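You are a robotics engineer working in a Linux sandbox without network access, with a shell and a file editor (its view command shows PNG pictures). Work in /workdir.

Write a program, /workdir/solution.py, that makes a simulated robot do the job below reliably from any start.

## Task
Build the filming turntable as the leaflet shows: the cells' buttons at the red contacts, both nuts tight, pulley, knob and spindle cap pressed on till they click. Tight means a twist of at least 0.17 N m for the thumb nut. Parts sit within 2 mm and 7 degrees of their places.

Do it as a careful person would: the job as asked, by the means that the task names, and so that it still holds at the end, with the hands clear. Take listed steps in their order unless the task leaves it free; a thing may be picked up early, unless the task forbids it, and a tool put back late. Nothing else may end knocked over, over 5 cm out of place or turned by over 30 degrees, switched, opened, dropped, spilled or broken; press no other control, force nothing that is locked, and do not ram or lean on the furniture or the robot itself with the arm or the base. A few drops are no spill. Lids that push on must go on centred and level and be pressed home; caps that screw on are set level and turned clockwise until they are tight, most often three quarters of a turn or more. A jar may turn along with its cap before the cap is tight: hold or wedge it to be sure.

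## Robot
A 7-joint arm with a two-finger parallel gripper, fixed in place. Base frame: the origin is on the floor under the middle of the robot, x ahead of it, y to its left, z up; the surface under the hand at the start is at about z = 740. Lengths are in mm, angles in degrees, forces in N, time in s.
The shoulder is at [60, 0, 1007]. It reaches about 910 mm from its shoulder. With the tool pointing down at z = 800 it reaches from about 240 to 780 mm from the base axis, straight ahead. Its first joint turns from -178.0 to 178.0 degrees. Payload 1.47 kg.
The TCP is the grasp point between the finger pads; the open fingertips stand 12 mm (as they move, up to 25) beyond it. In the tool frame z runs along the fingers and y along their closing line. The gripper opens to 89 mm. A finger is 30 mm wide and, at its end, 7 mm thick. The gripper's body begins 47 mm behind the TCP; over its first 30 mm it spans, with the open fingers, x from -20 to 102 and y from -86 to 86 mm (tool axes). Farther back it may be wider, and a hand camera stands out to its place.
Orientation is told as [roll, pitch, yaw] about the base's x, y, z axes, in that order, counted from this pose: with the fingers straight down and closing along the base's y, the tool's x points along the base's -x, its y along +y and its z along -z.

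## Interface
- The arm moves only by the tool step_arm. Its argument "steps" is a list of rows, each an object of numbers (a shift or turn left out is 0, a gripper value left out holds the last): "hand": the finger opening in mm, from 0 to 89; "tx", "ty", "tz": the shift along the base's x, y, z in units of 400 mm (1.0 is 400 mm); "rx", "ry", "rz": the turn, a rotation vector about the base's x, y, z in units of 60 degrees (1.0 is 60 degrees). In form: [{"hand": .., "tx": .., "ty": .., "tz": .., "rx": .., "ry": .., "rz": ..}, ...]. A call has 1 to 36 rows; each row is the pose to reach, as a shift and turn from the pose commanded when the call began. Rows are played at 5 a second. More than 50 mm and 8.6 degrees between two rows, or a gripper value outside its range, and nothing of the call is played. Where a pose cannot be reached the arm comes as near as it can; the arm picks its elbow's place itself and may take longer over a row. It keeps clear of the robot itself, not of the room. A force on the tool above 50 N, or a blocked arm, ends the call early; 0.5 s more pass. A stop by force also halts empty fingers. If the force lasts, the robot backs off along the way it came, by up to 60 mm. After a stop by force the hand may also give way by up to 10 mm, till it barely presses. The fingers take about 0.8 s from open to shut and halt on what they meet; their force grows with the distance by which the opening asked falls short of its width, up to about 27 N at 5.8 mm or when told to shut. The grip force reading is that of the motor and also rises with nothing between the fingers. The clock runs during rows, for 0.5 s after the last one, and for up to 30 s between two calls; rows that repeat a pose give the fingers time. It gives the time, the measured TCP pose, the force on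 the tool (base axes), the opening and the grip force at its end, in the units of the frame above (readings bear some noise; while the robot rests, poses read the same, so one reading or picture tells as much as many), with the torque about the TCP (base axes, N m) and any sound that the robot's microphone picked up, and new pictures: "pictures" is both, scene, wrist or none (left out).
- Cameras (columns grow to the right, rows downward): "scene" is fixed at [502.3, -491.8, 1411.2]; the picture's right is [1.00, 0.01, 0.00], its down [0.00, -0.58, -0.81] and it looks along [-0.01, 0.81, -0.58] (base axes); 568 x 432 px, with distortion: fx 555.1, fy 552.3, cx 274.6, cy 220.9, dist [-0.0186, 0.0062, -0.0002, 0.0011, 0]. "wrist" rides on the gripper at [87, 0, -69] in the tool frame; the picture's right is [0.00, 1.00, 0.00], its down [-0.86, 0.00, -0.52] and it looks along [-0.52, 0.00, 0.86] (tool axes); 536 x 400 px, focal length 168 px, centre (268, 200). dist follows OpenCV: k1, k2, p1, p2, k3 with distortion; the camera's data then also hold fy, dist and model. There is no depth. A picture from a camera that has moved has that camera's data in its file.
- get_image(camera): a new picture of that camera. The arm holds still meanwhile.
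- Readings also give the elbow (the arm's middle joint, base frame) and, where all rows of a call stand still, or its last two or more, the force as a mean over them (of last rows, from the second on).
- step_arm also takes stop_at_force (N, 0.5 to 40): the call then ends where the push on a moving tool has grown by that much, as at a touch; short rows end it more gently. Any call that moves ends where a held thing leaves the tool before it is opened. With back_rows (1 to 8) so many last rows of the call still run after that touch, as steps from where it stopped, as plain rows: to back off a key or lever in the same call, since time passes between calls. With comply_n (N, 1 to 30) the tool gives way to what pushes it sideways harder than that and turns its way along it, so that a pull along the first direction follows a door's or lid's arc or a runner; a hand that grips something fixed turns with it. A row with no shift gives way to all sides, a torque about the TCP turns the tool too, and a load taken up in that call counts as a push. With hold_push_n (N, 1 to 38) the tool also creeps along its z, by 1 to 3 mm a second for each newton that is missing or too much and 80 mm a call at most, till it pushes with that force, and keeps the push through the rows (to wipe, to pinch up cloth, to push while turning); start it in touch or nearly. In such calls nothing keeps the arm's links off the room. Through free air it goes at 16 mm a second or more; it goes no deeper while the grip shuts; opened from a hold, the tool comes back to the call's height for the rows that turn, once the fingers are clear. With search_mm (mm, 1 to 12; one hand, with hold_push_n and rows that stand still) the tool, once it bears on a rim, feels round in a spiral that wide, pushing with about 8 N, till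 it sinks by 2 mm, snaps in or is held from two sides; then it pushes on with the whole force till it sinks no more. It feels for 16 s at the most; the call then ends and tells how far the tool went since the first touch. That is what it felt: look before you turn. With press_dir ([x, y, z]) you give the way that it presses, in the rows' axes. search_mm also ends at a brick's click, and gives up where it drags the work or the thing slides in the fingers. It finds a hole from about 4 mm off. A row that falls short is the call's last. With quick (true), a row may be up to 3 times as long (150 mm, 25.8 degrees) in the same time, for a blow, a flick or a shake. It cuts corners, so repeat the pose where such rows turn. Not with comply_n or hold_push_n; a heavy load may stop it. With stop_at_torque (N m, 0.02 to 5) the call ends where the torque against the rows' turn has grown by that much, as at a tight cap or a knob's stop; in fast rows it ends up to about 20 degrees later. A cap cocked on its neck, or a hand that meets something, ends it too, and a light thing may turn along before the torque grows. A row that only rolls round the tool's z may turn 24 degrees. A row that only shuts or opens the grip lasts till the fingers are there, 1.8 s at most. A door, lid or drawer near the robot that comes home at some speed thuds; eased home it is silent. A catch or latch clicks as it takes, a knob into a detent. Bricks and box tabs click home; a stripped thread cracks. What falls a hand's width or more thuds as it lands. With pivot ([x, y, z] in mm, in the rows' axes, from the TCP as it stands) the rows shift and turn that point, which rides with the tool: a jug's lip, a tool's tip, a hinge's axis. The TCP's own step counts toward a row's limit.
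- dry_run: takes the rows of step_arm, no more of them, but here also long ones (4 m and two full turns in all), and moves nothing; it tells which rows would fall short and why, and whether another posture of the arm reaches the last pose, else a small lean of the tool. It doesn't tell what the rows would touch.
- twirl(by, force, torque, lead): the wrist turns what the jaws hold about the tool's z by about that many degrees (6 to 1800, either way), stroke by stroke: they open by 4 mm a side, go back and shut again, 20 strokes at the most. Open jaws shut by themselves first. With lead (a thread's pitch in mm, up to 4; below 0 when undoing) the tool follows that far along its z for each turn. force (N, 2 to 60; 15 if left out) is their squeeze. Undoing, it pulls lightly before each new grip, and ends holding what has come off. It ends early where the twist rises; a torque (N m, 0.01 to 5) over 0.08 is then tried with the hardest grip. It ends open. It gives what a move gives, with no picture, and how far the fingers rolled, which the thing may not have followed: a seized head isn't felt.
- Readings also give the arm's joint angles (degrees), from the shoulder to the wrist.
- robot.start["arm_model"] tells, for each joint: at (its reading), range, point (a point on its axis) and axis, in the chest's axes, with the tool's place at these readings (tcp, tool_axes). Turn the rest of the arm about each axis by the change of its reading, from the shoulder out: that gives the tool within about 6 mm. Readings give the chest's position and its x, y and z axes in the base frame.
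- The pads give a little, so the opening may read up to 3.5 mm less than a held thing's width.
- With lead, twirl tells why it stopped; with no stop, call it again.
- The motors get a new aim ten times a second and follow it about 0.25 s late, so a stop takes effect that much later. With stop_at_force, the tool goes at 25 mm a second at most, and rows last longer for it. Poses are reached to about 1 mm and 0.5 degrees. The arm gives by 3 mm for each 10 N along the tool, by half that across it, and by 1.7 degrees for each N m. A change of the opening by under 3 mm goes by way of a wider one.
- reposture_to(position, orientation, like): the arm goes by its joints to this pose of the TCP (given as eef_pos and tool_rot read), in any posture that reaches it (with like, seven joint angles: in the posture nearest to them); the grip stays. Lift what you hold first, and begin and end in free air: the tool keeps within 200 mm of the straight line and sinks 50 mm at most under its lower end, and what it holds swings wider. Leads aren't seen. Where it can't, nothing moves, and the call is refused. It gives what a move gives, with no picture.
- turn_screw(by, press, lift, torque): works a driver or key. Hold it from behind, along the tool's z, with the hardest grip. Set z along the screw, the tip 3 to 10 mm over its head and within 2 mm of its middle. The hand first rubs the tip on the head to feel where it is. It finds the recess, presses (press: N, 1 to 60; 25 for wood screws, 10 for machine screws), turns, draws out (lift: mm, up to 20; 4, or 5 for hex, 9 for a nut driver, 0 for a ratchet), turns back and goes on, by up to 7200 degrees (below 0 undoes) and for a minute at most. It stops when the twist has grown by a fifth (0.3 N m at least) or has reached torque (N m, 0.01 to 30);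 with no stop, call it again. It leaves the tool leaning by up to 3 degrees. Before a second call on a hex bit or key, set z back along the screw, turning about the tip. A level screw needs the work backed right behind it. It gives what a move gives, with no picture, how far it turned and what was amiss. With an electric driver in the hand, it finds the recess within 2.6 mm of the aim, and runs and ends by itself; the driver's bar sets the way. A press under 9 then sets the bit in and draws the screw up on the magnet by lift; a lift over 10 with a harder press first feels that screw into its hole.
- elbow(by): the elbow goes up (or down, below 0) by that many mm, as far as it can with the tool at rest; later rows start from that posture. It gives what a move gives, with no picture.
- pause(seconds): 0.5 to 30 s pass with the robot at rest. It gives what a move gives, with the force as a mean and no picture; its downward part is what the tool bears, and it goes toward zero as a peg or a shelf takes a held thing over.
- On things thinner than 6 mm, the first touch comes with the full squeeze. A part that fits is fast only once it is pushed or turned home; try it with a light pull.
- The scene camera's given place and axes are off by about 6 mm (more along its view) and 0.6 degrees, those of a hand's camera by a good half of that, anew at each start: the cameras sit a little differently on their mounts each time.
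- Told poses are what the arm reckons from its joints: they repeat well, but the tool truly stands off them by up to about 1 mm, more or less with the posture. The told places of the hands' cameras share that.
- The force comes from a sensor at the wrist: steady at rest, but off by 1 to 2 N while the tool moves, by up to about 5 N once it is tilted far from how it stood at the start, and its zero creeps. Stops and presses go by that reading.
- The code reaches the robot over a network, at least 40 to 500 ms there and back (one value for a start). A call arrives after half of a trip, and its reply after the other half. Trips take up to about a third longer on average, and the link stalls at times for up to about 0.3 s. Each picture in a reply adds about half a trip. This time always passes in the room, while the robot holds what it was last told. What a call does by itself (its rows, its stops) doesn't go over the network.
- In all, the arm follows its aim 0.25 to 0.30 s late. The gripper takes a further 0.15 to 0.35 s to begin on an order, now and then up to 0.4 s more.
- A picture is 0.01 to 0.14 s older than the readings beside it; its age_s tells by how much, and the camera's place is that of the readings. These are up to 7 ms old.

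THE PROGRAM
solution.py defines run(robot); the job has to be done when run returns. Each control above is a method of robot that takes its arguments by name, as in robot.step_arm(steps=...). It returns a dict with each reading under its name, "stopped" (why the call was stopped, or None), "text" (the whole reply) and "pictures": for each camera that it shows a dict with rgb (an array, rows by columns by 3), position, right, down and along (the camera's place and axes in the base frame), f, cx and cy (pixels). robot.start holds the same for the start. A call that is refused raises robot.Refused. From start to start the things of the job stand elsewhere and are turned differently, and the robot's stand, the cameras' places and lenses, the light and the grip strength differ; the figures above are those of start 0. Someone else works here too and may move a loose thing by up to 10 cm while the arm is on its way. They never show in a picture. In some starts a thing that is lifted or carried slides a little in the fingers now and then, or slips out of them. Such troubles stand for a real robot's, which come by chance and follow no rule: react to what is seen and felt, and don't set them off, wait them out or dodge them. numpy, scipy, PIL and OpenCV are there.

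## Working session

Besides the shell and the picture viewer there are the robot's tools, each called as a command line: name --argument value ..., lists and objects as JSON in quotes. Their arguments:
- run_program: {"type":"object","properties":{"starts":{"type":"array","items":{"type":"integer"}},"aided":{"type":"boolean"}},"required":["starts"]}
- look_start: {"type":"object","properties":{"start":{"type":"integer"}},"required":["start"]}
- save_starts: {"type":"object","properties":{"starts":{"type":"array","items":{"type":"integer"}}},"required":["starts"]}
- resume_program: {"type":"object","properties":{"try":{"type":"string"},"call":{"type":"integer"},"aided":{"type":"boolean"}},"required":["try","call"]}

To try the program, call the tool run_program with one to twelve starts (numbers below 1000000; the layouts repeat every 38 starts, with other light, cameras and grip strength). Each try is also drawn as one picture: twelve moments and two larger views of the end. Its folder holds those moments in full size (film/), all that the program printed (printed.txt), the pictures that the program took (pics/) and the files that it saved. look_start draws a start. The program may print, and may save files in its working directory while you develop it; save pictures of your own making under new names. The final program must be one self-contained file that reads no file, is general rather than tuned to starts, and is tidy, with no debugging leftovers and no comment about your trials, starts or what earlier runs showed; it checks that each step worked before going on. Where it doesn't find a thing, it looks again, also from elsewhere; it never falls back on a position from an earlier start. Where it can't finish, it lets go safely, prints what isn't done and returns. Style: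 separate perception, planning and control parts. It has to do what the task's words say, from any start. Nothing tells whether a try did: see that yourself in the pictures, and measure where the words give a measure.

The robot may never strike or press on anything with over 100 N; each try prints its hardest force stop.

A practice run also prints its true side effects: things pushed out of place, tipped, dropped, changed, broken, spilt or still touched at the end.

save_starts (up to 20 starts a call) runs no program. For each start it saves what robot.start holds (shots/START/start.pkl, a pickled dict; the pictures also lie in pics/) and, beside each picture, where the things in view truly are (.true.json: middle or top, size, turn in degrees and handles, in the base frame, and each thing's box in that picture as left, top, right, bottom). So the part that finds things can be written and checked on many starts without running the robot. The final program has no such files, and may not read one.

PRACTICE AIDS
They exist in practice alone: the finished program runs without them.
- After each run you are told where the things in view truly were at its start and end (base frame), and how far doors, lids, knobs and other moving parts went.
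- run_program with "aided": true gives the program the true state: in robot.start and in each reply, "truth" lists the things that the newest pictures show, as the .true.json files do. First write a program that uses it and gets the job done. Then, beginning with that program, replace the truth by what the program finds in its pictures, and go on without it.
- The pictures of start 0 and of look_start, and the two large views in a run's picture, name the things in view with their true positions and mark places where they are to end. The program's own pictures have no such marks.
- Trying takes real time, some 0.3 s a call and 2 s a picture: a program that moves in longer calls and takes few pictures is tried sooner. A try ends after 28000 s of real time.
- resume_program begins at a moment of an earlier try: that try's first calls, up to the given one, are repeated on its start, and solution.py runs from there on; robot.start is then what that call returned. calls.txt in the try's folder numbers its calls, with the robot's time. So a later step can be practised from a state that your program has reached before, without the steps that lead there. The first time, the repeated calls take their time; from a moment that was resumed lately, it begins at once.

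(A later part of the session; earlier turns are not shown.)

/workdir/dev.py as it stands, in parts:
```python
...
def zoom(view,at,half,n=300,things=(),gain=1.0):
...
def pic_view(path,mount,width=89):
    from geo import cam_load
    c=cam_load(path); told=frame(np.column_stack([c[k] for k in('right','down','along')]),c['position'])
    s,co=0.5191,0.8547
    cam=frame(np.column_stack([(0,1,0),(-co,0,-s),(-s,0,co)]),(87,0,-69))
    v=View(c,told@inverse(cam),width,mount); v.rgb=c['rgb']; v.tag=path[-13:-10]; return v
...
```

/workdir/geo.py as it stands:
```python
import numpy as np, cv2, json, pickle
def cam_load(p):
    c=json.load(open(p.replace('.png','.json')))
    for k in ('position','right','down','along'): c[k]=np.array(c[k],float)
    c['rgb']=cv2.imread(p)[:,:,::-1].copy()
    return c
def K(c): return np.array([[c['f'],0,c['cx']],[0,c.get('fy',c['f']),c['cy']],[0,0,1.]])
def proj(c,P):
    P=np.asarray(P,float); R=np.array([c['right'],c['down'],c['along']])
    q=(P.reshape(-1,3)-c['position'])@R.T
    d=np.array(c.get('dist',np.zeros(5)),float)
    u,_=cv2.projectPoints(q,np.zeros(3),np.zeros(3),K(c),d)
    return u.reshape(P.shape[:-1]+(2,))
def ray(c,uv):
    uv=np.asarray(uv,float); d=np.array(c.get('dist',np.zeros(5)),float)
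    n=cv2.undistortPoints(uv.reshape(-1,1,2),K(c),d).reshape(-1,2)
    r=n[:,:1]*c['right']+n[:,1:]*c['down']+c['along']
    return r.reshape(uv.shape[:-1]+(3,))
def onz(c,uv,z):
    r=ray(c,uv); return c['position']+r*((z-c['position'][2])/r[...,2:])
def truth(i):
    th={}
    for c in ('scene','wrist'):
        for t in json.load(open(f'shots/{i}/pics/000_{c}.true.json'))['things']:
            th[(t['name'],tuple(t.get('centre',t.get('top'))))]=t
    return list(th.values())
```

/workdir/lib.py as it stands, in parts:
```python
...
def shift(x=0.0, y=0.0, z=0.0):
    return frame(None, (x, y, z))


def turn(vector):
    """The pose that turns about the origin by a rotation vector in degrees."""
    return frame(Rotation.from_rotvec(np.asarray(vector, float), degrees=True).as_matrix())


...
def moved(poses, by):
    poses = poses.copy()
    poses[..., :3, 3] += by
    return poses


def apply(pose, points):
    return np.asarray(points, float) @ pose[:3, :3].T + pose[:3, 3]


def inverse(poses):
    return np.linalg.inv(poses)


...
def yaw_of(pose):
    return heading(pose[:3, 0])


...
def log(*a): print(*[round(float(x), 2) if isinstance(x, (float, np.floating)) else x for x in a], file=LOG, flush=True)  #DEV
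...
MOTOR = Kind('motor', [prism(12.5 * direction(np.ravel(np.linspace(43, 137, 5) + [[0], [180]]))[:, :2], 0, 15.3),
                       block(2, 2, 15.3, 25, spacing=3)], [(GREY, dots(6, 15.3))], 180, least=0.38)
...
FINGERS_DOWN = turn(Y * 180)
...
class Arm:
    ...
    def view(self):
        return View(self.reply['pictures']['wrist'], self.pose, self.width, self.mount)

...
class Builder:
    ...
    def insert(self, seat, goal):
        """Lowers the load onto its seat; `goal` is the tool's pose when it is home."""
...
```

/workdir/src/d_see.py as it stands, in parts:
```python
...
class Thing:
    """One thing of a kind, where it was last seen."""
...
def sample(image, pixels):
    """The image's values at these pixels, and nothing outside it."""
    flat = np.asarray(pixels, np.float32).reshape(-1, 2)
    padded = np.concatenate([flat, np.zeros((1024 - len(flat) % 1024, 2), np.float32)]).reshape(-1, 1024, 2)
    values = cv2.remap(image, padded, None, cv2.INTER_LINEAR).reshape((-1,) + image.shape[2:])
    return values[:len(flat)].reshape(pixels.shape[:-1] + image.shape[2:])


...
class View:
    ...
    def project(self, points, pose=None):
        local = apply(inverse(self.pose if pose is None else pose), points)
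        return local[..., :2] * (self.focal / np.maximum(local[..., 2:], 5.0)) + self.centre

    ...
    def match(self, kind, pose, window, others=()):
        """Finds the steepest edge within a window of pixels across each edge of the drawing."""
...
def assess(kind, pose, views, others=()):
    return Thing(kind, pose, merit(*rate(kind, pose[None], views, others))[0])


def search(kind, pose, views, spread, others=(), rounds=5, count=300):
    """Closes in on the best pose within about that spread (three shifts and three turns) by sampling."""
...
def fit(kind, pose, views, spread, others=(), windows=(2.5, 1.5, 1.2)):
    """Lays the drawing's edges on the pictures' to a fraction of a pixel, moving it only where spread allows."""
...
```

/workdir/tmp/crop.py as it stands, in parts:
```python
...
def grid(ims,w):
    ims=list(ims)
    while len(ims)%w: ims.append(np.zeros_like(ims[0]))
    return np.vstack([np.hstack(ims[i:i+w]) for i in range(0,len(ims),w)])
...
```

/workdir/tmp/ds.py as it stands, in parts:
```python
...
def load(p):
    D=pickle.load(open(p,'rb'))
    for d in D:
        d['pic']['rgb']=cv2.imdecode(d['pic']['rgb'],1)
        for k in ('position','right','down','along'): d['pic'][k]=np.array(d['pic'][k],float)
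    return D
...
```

```bash
cd /workdir && cat tmp/k4.py tmp/v7.py tmp/k2.py tmp/c1.py | cut -c1-220
```

```text
import sys,os; sys.path.insert(0,'.')
from tmp.k2 import *
import geo
S=sightings('motor'); out=12.4*direction(np.ravel(np.linspace(40,140,5)+[[0],[180]]))[:,:2]
def outl(r,a,n=5): return r*direction(np.ravel(np.linspace(a,180-a,n)+[[0],[180]]))[:,:2]
P=[(GREY,dots(6,15.6))]
var={'cur':MOTOR,'top':Kind('m',[prism(out,15.6,15.6)],P,180),'top1':Kind('m',[prism(out,15.6,15.6,1.0)],P,180),'body':Kind('m',[prism(out,0,15.6)],P,180),
 'r12.2':Kind('m',[prism(outl(12.2,39,9),15.6,15.6,1.0)],P,180),'r12.4a43':Kind('m',[prism(outl(12.4,43,9),15.6,15.6,1.0)],P,180),'r12.4a38':Kind('m',[prism(outl(12.4,38,9),15.6,15.6,1.0)],P,180)}
for name,k in var.items():
    R=[]
    for run,pose,V,others,table in S:
        T=[t for t in geo.truth(int(run.split('start')[1])%38) if 'motor' in t['name']]
        if not T: continue
        t=locate(k,pose,V,[],table,4.0); c=np.array(T[0]['centre'],float); u=direction(azimuth(c)); w=direction(azimuth(c)+90)
        f=fit(k,t.pose,V,(2,2,2,0,0,3))
        R.append([(t.position-c)@u,(t.position-c)@w,(yaw_of(t.pose)-T[0]['yaw']+90)%180-90,t.score,f[2,3]-table])
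    R=np.array(R); print(name,len(R),R.mean(0),R.std(0),R[:,2].round(0))
print(T)
import sys; sys.path.insert(0,'.')
from tmp.c1 import *
def crops(items,half,n=240,cols=6,gain=1.0):
    ims=[]
    for run,at,ps in items:
        st=pickle.load(open(sorted(glob.glob(f'runs/{run}/state*.pkl'))[-1],'rb')); paths=sorted(glob.glob(f'runs/{run}/pics/*_wrist.png'))
        for k in ps:
            v=pic_view(paths[k],st['mount']); im=zoom(v,np.array(at,float),half,n,gain=gain); cv2.putText(im,'%s P%d'%(run[9:],k),(5,18),0,.5,(0,255,255),1); ims.append(im)
    cv2.imwrite('tmp/o.png',grid(ims,min(cols,len(ims))))
if __name__=='__main__': crops(eval(sys.argv[1]),*map(eval,sys.argv[2:]))
import sys,os; sys.path.insert(0,'.')
from tmp.c1 import *
def sightings(name,pat='runs/02[01]_*'):
    """(run, thing pose as seen, two views, truth line) for each inspect of a kind at its own step"""
    out=[]
    for run in sorted(os.path.basename(p) for p in glob.glob(pat)):
        if not os.path.exists(f'runs/{run}/state00.pkl'): continue
        st,things,loose=state(run,0); last=[]; paths=sorted(glob.glob(f'runs/{run}/pics/*_wrist.png')); step=''; W={}
        for l in open(f'runs/{run}/log.txt'):
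            m=re.match(r'\s+[\d.]+ P(\d+) .* w ([\d.]+)',l)
            if m: last=(last+[int(m[1])])[-2:]; W[int(m[1])]=float(m[2])
            if l.startswith('=='): step=l
            m=re.match(r'  seen (.*?) \[(.*?)\] \[(.*?)\] (\S+) (\d+)',l)
            if m and m[1]==name and name in step:
                k=KINDS[name]; p=np.array([float(x) for x in m[2].split()]); t=[t for t in loose if t.kind is k and norm(t.position-p)<4]
                if t: out.append((run,frame(t[0].pose[:3,:3],p),[pic_view(paths[P],st['mount'],W[P]) for P in last],[x for x in things if x is not t[0]],st['table'])); step=''
    return out
if __name__=='__main__':
    S=sightings('motor'); ims=[]
    for run,pose,V,others,table in S[:9]:
        t=locate(MOTOR,pose,V,[],table,4.0)
        for v in V: ims.append(zoom(v,t.position+Z*10,22,260,[t] if len(ims)%2 else [],0.8))
    cv2.imwrite('tmp/o.png',grid(ims,6))
import sys,re; sys.path.insert(0,'.')
from dev import *
def run_views(run,mount,upto=None):
    paths=sorted(glob.glob(f'runs/{run}/pics/*_wrist.png')); W={}
    for l in open(f'runs/{run}/log.txt'):
        m=re.match(r'\s+[\d.]+ P(\d+) .* w ([\d.]+)',l)
        if m: W[int(m[1])]=float(m[2])
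    return {k:pic_view(p,mount,W.get(k,89)) for k,p in enumerate(paths[:upto])}
if __name__=='__main__':
  for run,upto in (('017_start0',36),('017_start21',30),('017_start8',30)):
    st,things,loose=state(run,0); V=run_views(run,st['mount'].copy(),upto); base=st['base']
    print(run,mvals(st['mount']))
    for k,v in V.items():
        if v.shows(apply(base,BASE.edges[::10,0])).mean()<.45 or norm(v.pose[:3,3]-base[:3,3])>260: continue
        p=fit(BASE,search(BASE,base,[v],(3,3,2,0,0,1),rounds=4),[v],(3,3,3,0,0,1))
        q=fit(BASE,p,[v],(3,3,3,1,1,1))
        print(k,stance(v.tool).round(0),'d',p[:3,3]-base[:3,3],round(turn_between(base,p)[2],2),'| 6dof',q[:3,3]-base[:3,3],turn_between(base,q),round(assess(BASE,base,[v]).score,2),round(assess(BASE,q,[v]).score,2))
```

```bash
cd /workdir && awk '/^== motor/{on=1} /^== knob/{on=0} on' runs/023_start114/log.txt | sed -n 14,66p | cut -c1-150
```

```text
     723.0 P82 [540.  365.5 825.5] w 24.8 28.2 F [-0.6  0.2 -0.6] T [-0.04 -0.09  0.01] 
  slide 0.0 0 0.13 still [0.13] best 0.0 0 0.13
  TRUTH small motor [ 0.73 -0.57 -0.08] yaw -180 tilt 0
  shows base [0.78 0.96] [0.16 0.25 0.  ]
  base [ 0.13  0.24 -0.08] -0.04 [0.64 0.7  0.73]
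     726.7  [539.6 364.5 791.9] w 24.4 28.4 F [-0.6  0.1 -0.4] T [-0.02 -0.1   0.01] 
     728.8  [540.  365.  787.7] w 24.4 28.2 F [-0.2  0.2  0.4] T [-0.03 -0.07  0.01] stopped in row 7: the force on the tool changed by as much as was
  peck [0.9 0.  0. ] 5.72
     730.3  [540.8 365.  788.4] w 24.4 27.9 F [-0.5 -0.1 -0.2] T [ 0.01 -0.08  0.01] 
     732.0  [540.7 364.9 788. ] w 24.4 27.9 F [-0.7 -0.2  0.6] T [ 0.   -0.12  0.01] stopped in row 6: the force on the tool changed by as much as was
  peck [0.45 0.78 0.  ] 6.02
     733.5  [540.5 364.8 788.5] w 24.4 27.7 F [-0.4  0.2 -0.2] T [-0.04 -0.05  0.01] 
     735.1  [540.7 365.  787.9] w 24.4 28.0 F [-0.4  0.1  0.2] T [-0.03 -0.03  0.01] stopped in row 5: the force on the tool changed by as much as was
  peck [-0.45  0.78  0.  ] 5.92
     736.6  [540.6 365.9 788.6] w 24.4 28.2 F [-0.4  0.  -0.1] T [-0.01 -0.07  0.01] 
     738.4  [540.7 366.3 787.6] w 24.4 27.4 F [-0.6 -0.1  0.3] T [ 0.01 -0.08  0.01] stopped in row 6: the force on the tool changed by as much as was
  peck [-0.9  0.   0. ] 5.62
     739.9  [539.4 365.7 788.4] w 24.4 27.7 F [-0.5  0.1 -0.4] T [-0.03 -0.07  0.01] 
     741.6  [539.3 366.  787.8] w 24.4 28.1 F [-0.5 -0.1  0.4] T [ 0.  -0.1  0. ] stopped in row 5: the force on the tool changed by as much as was as
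  peck [-0.45 -0.78  0.  ] 5.82
     743.1  [539.2 364.8 788.4] w 24.4 27.7 F [-0.3  0.  -0.4] T [-0.01 -0.05  0.01] 
     744.7  [539.4 365.  787.7] w 24.4 28.0 F [-0.8 -0.4  0.8] T [ 0.02 -0.07  0.01] stopped in row 5: the force on the tool changed by as much as was
  peck [ 0.45 -0.78  0.  ] 5.72
     746.2  [539.5 363.7 788.9] w 24.4 28.0 F [-0.4  0.2 -0.3] T [-0.03 -0.07  0.01] 
     747.9  [539.2 364.  787.8] w 24.4 27.5 F [-0.6  0.   0.4] T [-0.03 -0.08  0.01] stopped in row 6: the force on the tool changed by as much as was
  peck [1.47 0.85 0.  ] 5.82
     749.4  [541.4 364.4 788.3] w 24.4 27.5 F [ 0.  -0.1 -0.4] T [ 0.01 -0.02  0.01] 
     751.0  [541.4 364.6 787.7] w 24.4 27.9 F [-0.4  0.   0.2] T [-0.01 -0.05  0.  ] stopped in row 5: the force on the tool changed by as much as was
  peck [0.  1.7 0. ] 5.72
     752.5  [540.8 366.5 788.5] w 24.4 28.0 F [-0.6 -0.1 -0.3] T [ 0.02 -0.1   0.  ] 
     754.1  [541.7 366.6 787.5] w 24.4 27.9 F [-0.5 -0.2  0.5] T [ 0.01 -0.05  0.  ] stopped in row 5: the force on the tool changed by as much as was
  peck [-1.47  0.85  0.  ] 5.52
     755.6  [539.9 366.8 788.5] w 24.4 27.7 F [-0.2  0.  -0.6] T [-0.01 -0.05  0.01] 
     757.4  [539.9 367.  787.6] w 24.4 27.9 F [-0.6 -0.1  0.3] T [-0.02 -0.06  0.01] stopped in row 6: the force on the tool changed by as much as was
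  peck [-1.47 -0.85  0.  ] 5.62
     758.9  [538.5 365.5 788.7] w 24.4 27.5 F [-0.5  0.1 -0.3] T [-0.03 -0.07  0.  ] 
     760.6  [538.4 365.8 787.7] w 24.4 27.9 F [-0.1  0.1  0.3] T [-0.05 -0.05  0.01] stopped in row 5: the force on the tool changed by as much as was
  peck [-0.  -1.7  0. ] 5.72
     762.1  [538.8 363.9 788.5] w 24.4 27.3 F [-0.5  0.  -0.3] T [-0.01 -0.08  0.01] 
     763.8  [538.8 364.1 787.7] w 24.4 28.2 F [-0.7  0.   0.3] T [-0.02 -0.1   0.01] stopped in row 5: the force on the tool changed by as much as was
  peck [ 1.47 -0.85  0.  ] 5.72
     765.4  [540.1 363.3 788.7] w 24.4 27.8 F [-0.5  0.2 -0.4] T [-0.03 -0.07  0.02] 
     767.0  [540.5 363.8 787.8] w 24.4 27.4 F [-0.4  0.2  0.1] T [-0.04 -0.08  0.01] stopped in row 5: the force on the tool changed by as much as was
  depth [1.58 0.11 5.82] []
!! trouble the motor does not go home call 253
     769.5  [539.7 363.5 817.8] w 24.4 28.3 F [-0.5 -0.1 -0.4] T [ 0.02 -0.08  0.  ] 
     774.3 P83 [384.6 386.1 802.5] w 24.4 28.2 F [-0.6  0.1 -0.2] T [-0.03 -0.1   0.02] 
  slide 0.0 0 0.27 still [0.27] best 0.0 0 0.27
  TRUTH small motor [-0.85  0.4  -0.09] yaw -170 tilt 0
     776.5  [384.5 386.  781.5] w 24.4 28.3 F [-0.6  0.3  0. ] T [-0.05 -0.1   0.01] 
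     779.9  [384.8 386.3 771.7] w 24.4 27.9 F [-0.5 -0.1  0.5] T [ 0.   -0.08  0.01] stopped in row 14: the force on the tool changed by as much as wa
     781.6  [384.8 386.3 771.7] w 29.6 0.0 F [-0.4  0.   0. ] T [-0.01 -0.08  0.01] 
     783.6  [384.3 386.3 806.6] w 29.6 0.1 F [-0.2  0.1  0. ] T [-0.03 -0.04  0.  ] 
```

```bash
cd /workdir && export OMP_NUM_THREADS=1 OPENBLAS_NUM_THREADS=1 && cat dev.py | cut -c1-200 && python tmp/v7.py "[('023_start114',(540,365.5,803),[82]),('023_start114',(384.6,386.1,780),[83]),('023_start114',(545,358,756),[82,81,80,79])]" 28 400 3
```

```text
from lib import *
import pickle,time,cv2
from tmp.ds import load,SETS
from tmp.crop import grid
np.set_printoptions(precision=2,suppress=True,linewidth=160)
def views_of(path):
    D=load(path); mount=np.eye(4); V=[]
    for d in D:
        v=View(d['pic'],d['pose'],d['width'],mount); v.rgb=d['pic']['rgb']; v.tag=d['tag']; V.append(v)
    return V
def zoom(view,at,half,n=300,things=(),gain=1.0):
    eye=view.pose[:3,3]; at=np.array(at,float); z=at-eye; d=norm(z); z=z/d
    up=-view.pose[:3,1]; x=unit(np.cross(z,up)); y=np.cross(z,x)
    g=(np.arange(n)+.5)/n*2*half-half; u,v=np.meshgrid(g,g)
    m=view.project(at+u[...,None]*x+v[...,None]*y).astype(np.float32)
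    im=cv2.remap(np.ascontiguousarray(view.rgb[:,:,::-1]),m,None,cv2.INTER_LANCZOS4)
    if gain!=1: im=cv2.convertScaleAbs(im,alpha=gain)
    for t in things:
        P=apply(t.pose,view.outline(t.kind,t.pose)[0]); q=P-eye; q=q*(d/(q@z))[:,None]
        for a,b in zip((q@x+half)/2/half*n-.5,(q@y+half)/2/half*n-.5): cv2.circle(im,(int(a*16),int(b*16)),12,(255,0,255),-1,cv2.LINE_AA,4)
    return im
def mvals(m): return np.concatenate([m[:3,3],turn_between(np.eye(4),m)])
NAMES={'small motor':MOTOR,'idler wheel':IDLER,'thrust bearing':BEARING,'drive wheel':DRIVE,'steel ball':BALL,'cell cover':COVER,'control board':BOARD,'turntable platter':PLATTER,'walnut riser':RISER,
def calibrated(s):
    V=views_of(SETS[s]); m,b=pickle.load(open('tmp/cal.pkl','rb'))[s]; V[0].mount[:]=m
    return V,b
def close6():
    V=views_of('runs/009_start6/data.pkl'); b=calibrate(upright(378,449,740,-46),V[:5]); return V,b
import glob,json
def pic_view(path,mount,width=89):
    from geo import cam_load
    c=cam_load(path); told=frame(np.column_stack([c[k] for k in('right','down','along')]),c['position'])
    s,co=0.5191,0.8547
    cam=frame(np.column_stack([(0,1,0),(-co,0,-s),(-s,0,co)]),(87,0,-69))
    v=View(c,told@inverse(cam),width,mount); v.rgb=c['rgb']; v.tag=path[-13:-10]; return v
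def close24():
    m=nudge(np.eye(4),[0.3,2.7,4.0,0,0.17,-0.3]); return {int(p[-13:-10]):pic_view(p,m) for p in sorted(glob.glob('runs/005_start24/pics/*wrist.png'))}
KINDS={k.name:k for k in list(KIT)+[BASE,TRAY,LEAFLET]}
def inv(s): return [Thing(KINDS[n],p,sc) for n,p,sc in pickle.load(open(f'tmp/inv{s}.pkl','rb'))]
def state(run,k):
    st=pickle.load(open(f'runs/{run}/state{k:02d}.pkl','rb'))
    base=Thing(BASE,st['base']); fx=[Thing(KINDS[n],p,s) for n,p,s in st['fixtures']]; loose=[Thing(KINDS[n],p,s) for n,p,s in st['loose']]
    fitted=[Thing(SEATS[i].kind,st['base']@SEATS[i].pose) for i in st['filled']]
    return st,[base]+fx+fitted+loose,loose
def pics_between(run,t0,t1):
    out=[]
    for p in sorted(glob.glob(f'runs/{run}/pics/*_wrist.json')):
        j=json.load(open(p)); out.append((int(p[-14:-11]),j.get('time')))
    return out
```

View /workdir/tmp/o.png

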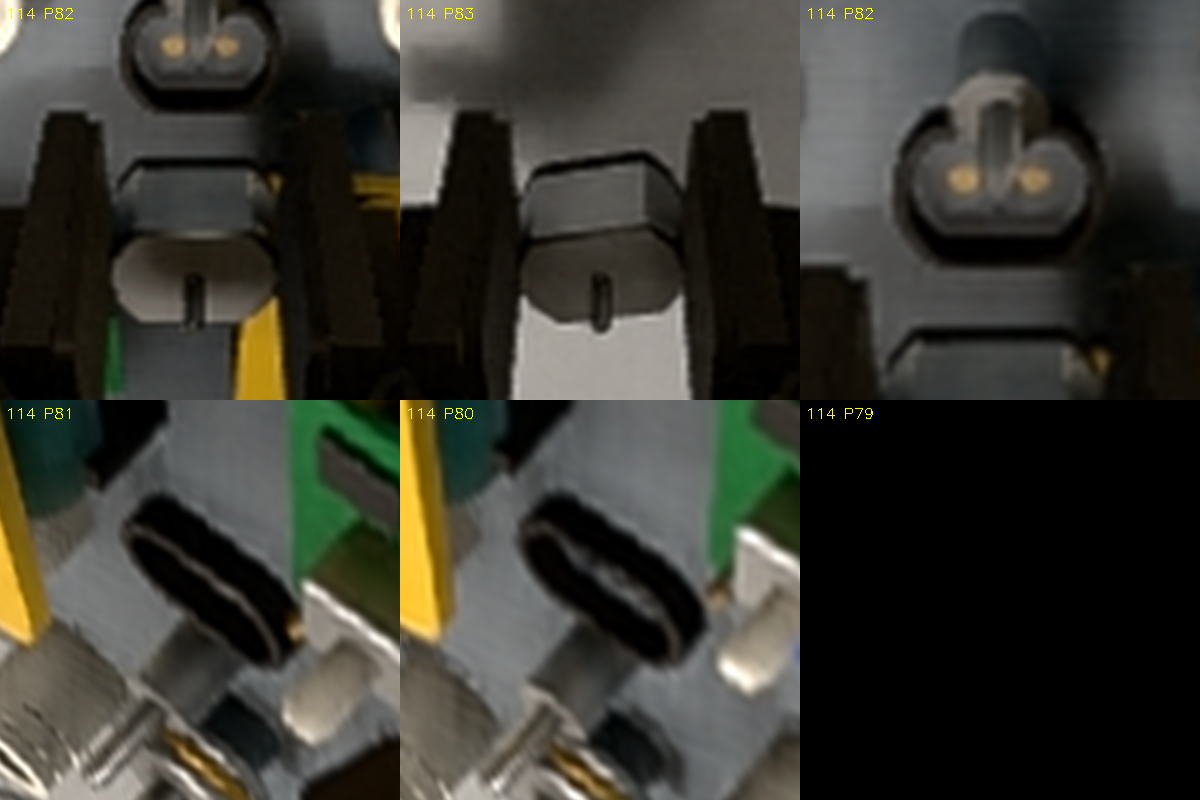

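```bash
cd /workdir && export OMP_NUM_THREADS=1 OPENBLAS_NUM_THREADS=1 && cat > tmp/k5.py <<'EOF'
import sys,os; sys.path.insert(0,'.')
from tmp.c1 import *
def carried(name,pat='runs/02[013]_*'):
    out=[]
    for run in sorted(os.path.basename(p) for p in glob.glob(pat)):
        if not os.path.exists(f'runs/{run}/state00.pkl'): continue
        st=pickle.load(open(f'runs/{run}/state00.pkl','rb')); paths=sorted(glob.glob(f'runs/{run}/pics/*_wrist.png')); step=''; plan=None; nxt=False; cur=None
        for l in open(f'runs/{run}/log.txt'):
            m=re.match(r'\s+[\d.]+ P(\d+) .* w ([\d.]+)',l)
            if m: P,W=int(m[1]),float(m[2])
            if l.startswith('=='): step=l; plan=None
            if name not in step: continue
            nums=lambda s:np.array([float(x) for x in s.split()])
            if l.startswith('  plan'): b=re.findall(r'\[(.*?)\]',l); plan=nums(b[2]); first=True; cur=None
            elif l.startswith('  stage'): plan=None
            elif plan is not None and l.startswith('  gripped'): err=nums(re.search(r'\[(.*?)\]',l)[1]); G=(P,W)
            elif plan is not None and l.startswith('  slide'): nxt=True; sl=float(l.split()[1])
            elif nxt and l.startswith('  TRUTH'):
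                nxt=False; held=shift(*(plan+err*(1,0,1)))@FINGERS_DOWN
                cur=dict(run=run,P=P,first=first,held=held,slide=sl,view=pic_view(paths[P],st['mount'],W),gview=pic_view(paths[G[0]],st['mount'],G[1]),t=nums(re.search(r'\[(.*?)\]',l)[1]),yaw=float(l.split('yaw')[1].split()[0]),tilt=float(l.split()[-1]),ev=[]); out.append(cur); first=False
            elif cur and l.startswith('  peck'): cur['ev'].append('p')
            elif cur and l.startswith('  depth'): cur['ev'].append(str(nums(re.search(r'\[(.*?)\]',l)[1]).round(1)))
    return out
def inhand(kind,c,v,spread=(1.5,0.5,1.0,0,0,10)):
    pose=v.tool@c['held']; pose=moved(pose,-Z*c['slide'])
    p=search(kind,pose,[v],spread,rounds=5,count=300); p=fit(kind,p,[v],(1,.5,1,0,0,4))
    return pose,p
if __name__=='__main__':
    C=carried('motor'); ims=[]
    for c in C:
        v=c['view']; pose,p=inhand(MOTOR,c,v); rel=inverse(pose)@p
        g=dict(c,slide=0); gp,gq=inhand(MOTOR,g,c['gview']); gr=inverse(gp)@gq
        print(c['run'][2:],c['P'],'truth yaw %4.0f fit %5.1f grip %5.1f'%((c['yaw']+90)%180-90,yaw_of(rel),yaw_of(gr)),'t',c['t'][:2].round(1),'fit',rel[:3,3].round(1),gr[:3,3].round(1),round(assess(MOTOR,p,[v]).score,2),''.join(c['ev']) if c['first'] else '-')
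        if len(ims)<18: ims.append(zoom(v,p[:3,3]+Z*9,22,260,[Thing(MOTOR,p)],1.3))
    cv2.imwrite('tmp/o.png',grid(ims,6))
EOF
python tmp/k5.py
```

```text
0_start42 79 truth yaw   -1 fit   1.9 grip   1.9 t [ 0.  -0.1] fit [-1.1  0.   0.9] [-1.1  0.5  1.2] 0.45 [-0.   0.3  6.2][-0.1 -0.3 -0.6]
0_start48 98 truth yaw    3 fit  12.1 grip   4.4 t [0.  0.1] fit [-0.5  0.4  0.4] [ 1.   0.  -1.5] 0.46 [ 0.2 -0.1  6.2][ 0.9 -1.2 -0. ]
0_start50 90 truth yaw   -2 fit  -5.0 grip  -1.0 t [-1.2 -0. ] fit [1.5 0.1 0.2] [ 3.4  0.1 -3.3] 0.45 [0.  0.3 4.6][ 1.1  0.4 -1.5]
0_start52 79 truth yaw    0 fit   3.0 grip  -0.1 t [1.  0.2] fit [-1.5  0.5  2.6] [ 7.1 -0.1 -5.3] 0.4 [-0.2  0.4  6. ][-0.1 -1.1 -0.8]
1_start102 75 truth yaw   -5 fit  -5.0 grip  -0.7 t [-0.9 -0.2] fit [ 1.8  0.2 -1.8] [ 3.8  0.8 -3.1] 0.45 [0.3 1.  6. ][ 0.8 -0.8 -0.1]
1_start105 199 truth yaw    1 fit   1.3 grip   4.3 t [-0.8  0.1] fit [-0.5  0.   1. ] [-1.   0.5  0.7] 0.3 [ 0.4 -0.1  7. ][-1.4  0.6  0.2]
1_start106 75 truth yaw   -1 fit  -4.8 grip  -3.7 t [ 1.  -0.2] fit [-0.6 -0.2 -1.1] [ 0.  -0.8 -0.8] 0.32 [0.1 0.4 6.1][-3.3 -1.   1.9]
1_start106 91 truth yaw   -3 fit  -4.7 grip  -3.2 t [ 0.8 -0.1] fit [-1.8  0.4  0.5] [ 3.5 -0.2 -4.2] 0.33 [0.3 1.  6. ][-0.7  0.2 -0.6]
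1_start111 89 truth yaw   -2 fit  -5.6 grip  -1.2 t [-0.4  0.9] fit [-1.9  0.2  2.7] [ 5.  -0.3 -3.3] 0.41 [-0.3  1.  -0. ]
1_start113 79 truth yaw   -6 fit   0.4 grip  -5.2 t [2.  0.8] fit [-1.2  0.2  0.2] [ 2.4  0.  -2.5] 0.43 [-0.2  0.3  5.3][-1.7  0.1  2.1]
1_start113 95 truth yaw   -6 fit   2.1 grip   3.1 t [-1.7  0.1] fit [ 1.3  0.5 -1.7] [ 0.7  0.8 -1.2] 0.4 [-0.1  0.7  5.5][-2.1 -1.4  1.8]
1_start113 111 truth yaw   -4 fit  -5.7 grip  -0.1 t [-1.4  0.3] fit [ 2.2  0.5 -1.6] [ 1.8  0.7 -1.4] 0.39 [ 0.2  0.8 -0.3]
1_start76 82 truth yaw   -1 fit  -2.6 grip   0.3 t [0.4 0. ] fit [-0.1  0.6  0.9] [ 4.9  0.2 -3.3] 0.32 [0.1 0.3 5.8][ 0.3 -0.1 -0.4]
1_start81 75 truth yaw   -1 fit  -3.0 grip   0.2 t [-0.8 -0. ] fit [-1.1  0.1  1.8] [ 4.8  0.  -3.2] 0.44 [ 0.3  0.6 -0.4]
1_start85 82 truth yaw   -2 fit  -9.1 grip   1.6 t [ 1.  -0.6] fit [ 1.1  0.  -0.8] [-0.4  0.1  1.1] 0.55 
1_start85 83 truth yaw   -4 fit  -5.2 grip   1.6 t [ 1.8 -0.3] fit [ 3.7  0.3 -5.1] [-0.4  0.1  1.1] 0.23 -
1_start85 90 truth yaw   -6 fit  -9.7 grip  -9.2 t [ 0.1 -0.7] fit [ 0.4 -0.2 -0.7] [-0.7 -0.1 -0.1] 0.47 [0.  0.2 5.7][-2.4 -0.3  1.4]
1_start85 106 truth yaw    5 fit   1.2 grip   4.5 t [-0.7 -1. ] fit [0.6 0.5 0. ] [ 5.5 -0.1 -4.8] 0.37 [-0.4  1.2  5.8][-0.3  0.1 -0.8]
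1_start97 119 truth yaw   -1 fit   1.1 grip  -3.0 t [0.4 0.2] fit [ 0.6 -0.2 -0.5] [ 4.5 -0.4 -2.9] 0.33 [ 0.4 -0.3 -0.3]
1_start98 79 truth yaw    0 fit  -1.3 grip   1.8 t [-0.6 -0.5] fit [0.8 0.3 0.5] [ 5.4  0.2 -3.4] 0.39 [-0.7  0.2  5.9][ 0.3 -0.1 -0.7]
3_start114 82 truth yaw    0 fit  -4.4 grip   0.3 t [ 0.7 -0.6] fit [-0.7  0.   0.7] [ 4.9  0.2 -3.7] 0.35 pppppppppppp[1.6 0.1 5.8]
3_start114 83 truth yaw   10 fit  13.1 grip   0.3 t [-0.8  0.4] fit [ 0.3  0.2 -0.2] [ 4.9  0.2 -3.7] 0.56 -
3_start114 90 truth yaw    0 fit  -2.9 grip   2.9 t [-0.3  0.1] fit [ 0.1 -0.  -0.3] [ 5.5  0.6 -4.8] 0.38 pppppppppppp[1.4 0.4 5.7]
3_start114 91 truth yaw    8 fit  11.3 grip   2.9 t [-1.   0.8] fit [-0.5  0.3 -0.2] [ 5.5  0.6 -4.8] 0.55 -
3_start114 98 truth yaw   -2 fit  -3.3 grip  -3.0 t [-0.  0.] fit [ 3.9 -0.1 -3.2] [ 5.2 -0.1 -4.4] 0.4 [ 0.3  0.8 -0.3]
3_start117 81 truth yaw   -1 fit  -5.9 grip  -1.3 t [-0.8 -0.5] fit [ 0.7  0.2 -0.1] [ 4.9  0.1 -3.8] 0.47 [-0.2  0.5 -0. ]
3_start125 123 truth yaw   -1 fit  -6.0 grip   1.4 t [ 1.  -0.5] fit [ 1.4 -0.  -1.7] [ 3.1  0.5 -3. ] 0.51 pppp[-0.1  0.6  0.2]
3_start129 79 truth yaw    0 fit  -1.7 grip  -1.2 t [ 0.2 -0.2] fit [ 4.5  0.3 -3.4] [ 5.4  0.3 -4.3] 0.47 p[ 0.4  0.3 -0.3]
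3_start132 79 truth yaw    0 fit  -3.3 grip  -0.5 t [0.7 0.1] fit [ 0.5 -0.2  0.8] [ 0.7 -0.2  0. ] 0.4 pppp[-1.6  0.7  0.1]
3_start139 84 truth yaw    1 fit   2.9 grip   0.8 t [ 1.6 -0.9] fit [-0.2 -0.   0.9] [0.3 0.6 0.9] 0.45 ppp[-0.5  1.3 -0.1]
3_start146 84 truth yaw   -7 fit  -9.7 grip  -8.7 t [-0.  -0.3] fit [-0.9 -0.2  1.3] [ 6.5 -0.6 -5.2] 0.54 pppppppppppp[ 1.6 -0.1  6.1]
3_start146 85 truth yaw   -8 fit  -7.0 grip  -8.7 t [0.  0.3] fit [ 0.2 -0.3 -0.3] [ 6.5 -0.6 -5.2] 0.56 -
3_start146 92 truth yaw   -3 fit  -2.2 grip   0.4 t [-0.7  0. ] fit [-0.1 -0.5  0.8] [ 6.1  0.1 -4.7] 0.5 p[0.8 0.  0. ]
3_start148 104 truth yaw   -4 fit  -6.6 grip  -5.2 t [0.1 0. ] fit [-1.   0.   1.7] [ 6.7 -0.3 -4.8] 0.56 pppppppppppp[1.7 0.7 5.8]
3_start148 105 truth yaw   -4 fit  -7.3 grip  -5.2 t [-0.3  0.2] fit [ 0.4 -0.3  0.3] [ 6.7 -0.3 -4.8] 0.58 -
3_start148 112 truth yaw   -1 fit  -5.2 grip  -0.6 t [-0.8  0.2] fit [-0.2 -0.   0.9] [ 6.6 -0.1 -4.7] 0.53 ppppp[-0.8  0.7 -0.1]
3_start150 82 truth yaw    0 fit   3.5 grip  -5.3 t [-2.1 -0. ] fit [-0.2  0.3  0.9] [-0.2 -0.2  1.2] 0.42 ppppp[-0.4  0.2 -0.1]
```

View /workdir/tmp/o.png

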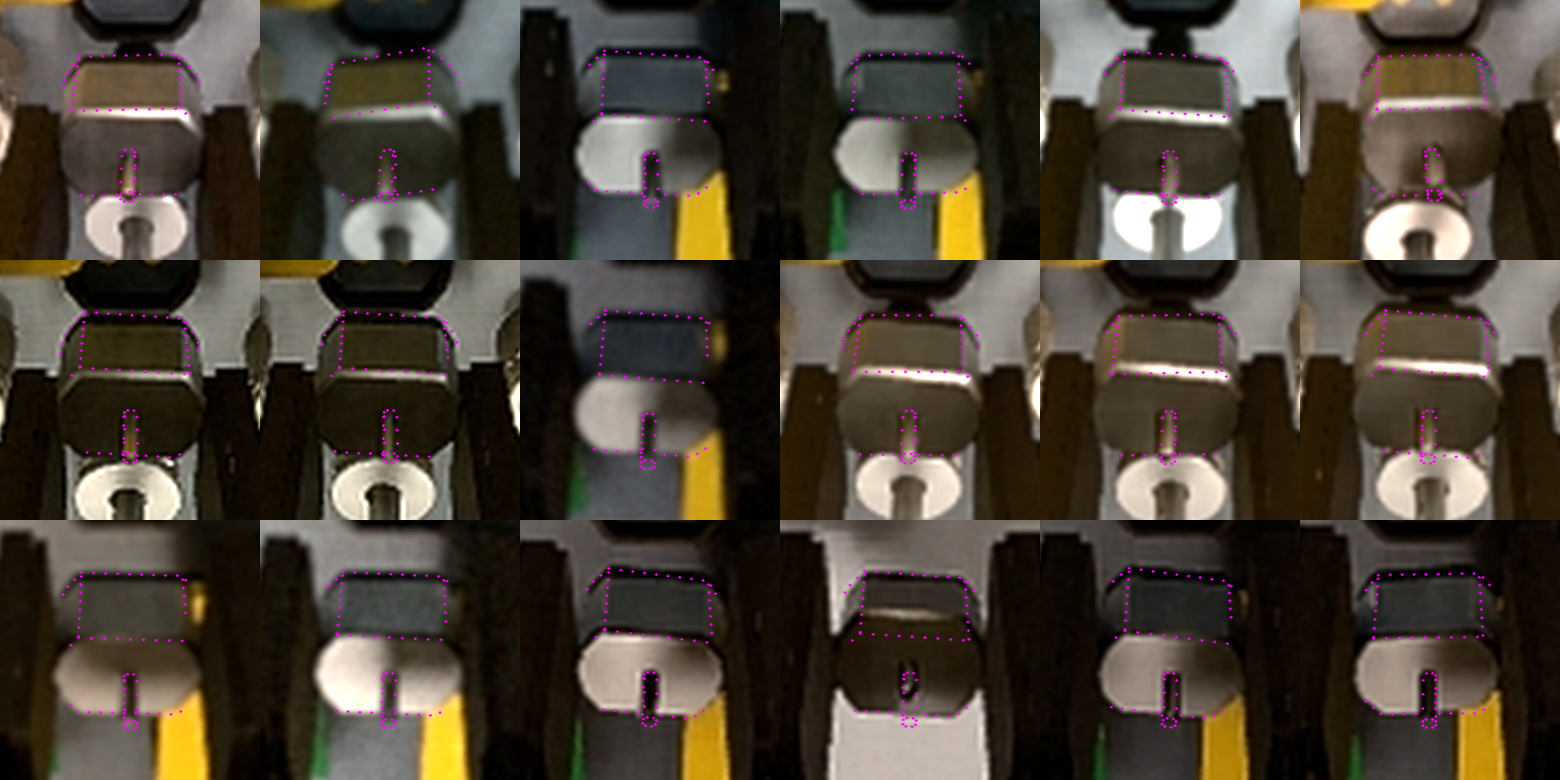

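```bash
cd /workdir && export OMP_NUM_THREADS=1 OPENBLAS_NUM_THREADS=1 && cat > tmp/k6.py <<'EOF'
import sys,os; sys.path.insert(0,'.')
from tmp.k5 import *
def flat_yaw(pose,view,half=6.0,lo=-1.5,hi=17.5):
    side=np.sign(apply(inverse(pose),view.pose[:3,3])[0])
    grid=np.stack(np.meshgrid(9.3*side,np.linspace(-half,half,25),np.arange(lo,hi,0.25)),-1)[:,0]
    yaws=np.arange(-15,15.1,0.5)
    rows=np.array([sample(view.tones,view.project(apply(pose@turn(Z*y),grid)))[...,:3].mean(0) for y in yaws])
    s=((rows[:,2:]-rows[:,:-2])**2).sum((1,2))
    return yaws[s.argmax()],s.max()/s.min()
def flat_yaw2(pose,view,half=6.0,lo=-1.5,hi=17.5):
    side=np.sign(apply(inverse(pose),view.pose[:3,3])[0])
    grid=np.stack(np.meshgrid(9.3*side,np.linspace(-half,half,25),np.arange(lo,hi,0.25)),-1)[:,0]
    yaws=np.arange(-15,15.1,0.5)
    s=[]
    for y in yaws:
        t=sample(view.tones,view.project(apply(pose@turn(Z*y),grid)))[...,:3]; g=t[:,2:]-t[:,:-2]
        s.append((g.mean(0)**2).sum()/(g**2).sum(0).sum()*25)
    s=np.array(s); return yaws[s.argmax()],s.max()
C=carried('motor'); E=[]
for c in C:
    v=c['view']; pose=moved(v.tool@c['held'],-Z*c['slide']); ty=(c['yaw']+90)%180-90
    r=[flat_yaw(pose,v),flat_yaw2(pose,v),flat_yaw2(pose,v,7),flat_yaw2(pose,v,6,-1.5,30),flat_yaw2(c['gview'].tool@c['held'],c['gview'])]
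    E.append([a-ty for a,_ in r]); print(c['run'],c['P'],ty,np.array(E[-1]),np.array([b for _,b in r]))
E=np.array(E); print(E.mean(0),E.std(0),np.abs(E).max(0))
EOF
python tmp/k6.py
```

```text
020_start42 79 -1.0 [1. 1. 1. 1. 1.] [2.91 0.85 0.82 0.85 0.98]
020_start48 98 3.0 [ 1.5  3.   2.5  1.5 -1.5] [1.48 0.77 0.77 0.82 0.95]
020_start50 90 -2.0 [3.  1.5 1.5 2.  2. ] [3.25 0.86 0.84 0.79 0.95]
020_start52 79 0.0 [ 0.5 -1.5 -1.  -0.5  0. ] [2.85 0.85 0.83 0.79 0.96]
021_start102 75 -5.0 [-0.5 -0.5  0.  -0.5  0. ] [2.76 0.74 0.72 0.83 0.91]
021_start105 199 1.0 [0.  0.  0.  0.  0.5] [3.   0.98 0.97 0.95 0.91]
021_start106 75 -1.0 [0.  0.  0.  0.  0.5] [6.84 0.94 0.92 0.92 0.97]
021_start106 91 -3.0 [1. 1. 0. 1. 2.] [6.82 0.92 0.9  0.91 0.9 ]
021_start111 89 -2.0 [ 1.5  0.  -1.   1.   2.5] [1.95 0.84 0.83 0.78 0.91]
021_start113 79 -6.0 [-1.   0.  -0.5  0.   0. ] [5.29 0.9  0.89 0.89 0.91]
021_start113 95 -6.0 [-1.  -0.5 -0.5 -1.   0. ] [4.88 0.91 0.9  0.9  0.93]
021_start113 111 -4.0 [-1.5 -0.5 -0.5 -1.  -0.5] [4.39 0.9  0.88 0.88 0.91]
021_start76 82 -1.0 [1. 1. 1. 1. 0.] [2.89 0.98 0.97 0.93 0.97]
021_start81 75 -1.0 [0.5 0.5 0.5 0.5 1.5] [2.72 0.85 0.82 0.81 0.96]
021_start85 82 -2.0 [-3. -4. -4. -4. -2.] [3.07 0.84 0.83 0.75 0.76]
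021_start85 83 -4.0 [2.  2.  2.  0.5 0. ] [4.36 0.88 0.84 0.78 0.76]
021_start85 90 -6.0 [ 3.5  1.5  1.   2.5 -0.5] [2.32 0.82 0.79 0.73 0.89]
021_start85 106 5.0 [ 0.5 -0.5 -0.5 -0.5  0. ] [6.72 0.85 0.84 0.78 0.79]
021_start97 119 -1.0 [1.  0.5 1.  0.5 4. ] [2.01 0.82 0.8  0.85 0.52]
021_start98 79 0.0 [ 0.5  0.   0.   0.  -1. ] [3.   0.93 0.92 0.85 0.9 ]
023_start114 82 0.0 [0.5 0.  0.  0.  0. ] [3.53 0.91 0.88 0.88 0.96]
023_start114 83 10.0 [  1.    0.5   0.5   0.5 -10. ] [11.35  0.91  0.91  0.84  0.96]
023_start114 90 0.0 [ 0.  -0.5  0.  -0.5 -0.5] [3.89 0.89 0.85 0.85 0.92]
023_start114 91 8.0 [ 1.   0.5  1.   0.  -8.5] [9.4  0.89 0.88 0.84 0.92]
023_start114 98 -2.0 [2.  1.5 2.  1.5 1. ] [3.81 0.88 0.85 0.86 0.94]
023_start117 81 -1.0 [2.  1.  1.  1.  1.5] [3.96 0.97 0.97 0.92 0.97]
023_start125 123 -1.0 [ 1.   0.5  0.5  0.5 -0.5] [3.55 0.95 0.92 0.88 0.81]
023_start129 79 0.0 [0. 0. 0. 0. 0.] [4.84 0.95 0.95 0.9  0.89]
023_start132 79 0.0 [-0.5 -0.5 -0.5 -0.5 -2. ] [3.36 0.99 0.98 0.94 0.88]
023_start139 84 1.0 [-1.  -0.5 -0.5 -0.5 -0.5] [2.77 0.95 0.93 0.95 0.99]
023_start146 84 -7.0 [-0.5 -0.5 -0.5 -0.5  1.5] [3.3  0.9  0.88 0.83 0.77]
023_start146 85 -8.0 [0.  0.5 0.5 0.5 2.5] [8.19 0.9  0.89 0.85 0.77]
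023_start146 92 -3.0 [2.5 1.5 0.  1.5 2. ] [3.3  0.94 0.91 0.89 0.84]
023_start148 104 -4.0 [3.5 3.  2.5 3.  2.5] [2.85 0.93 0.9  0.84 0.78]
023_start148 105 -4.0 [1.  1.  0.  0.  2.5] [4.53 0.91 0.91 0.85 0.78]
023_start148 112 -1.0 [1.5 0.5 0.5 0.5 1. ] [3.12 0.98 0.97 0.92 0.92]
023_start150 82 0.0 [1.5 0.  0.  0.5 0.5] [3.01 0.94 0.91 0.85 0.89]
[0.7  0.35 0.26 0.31 0.04] [1.34 1.2  1.13 1.15 2.59] [ 3.5  4.   4.   4.  10. ]
```

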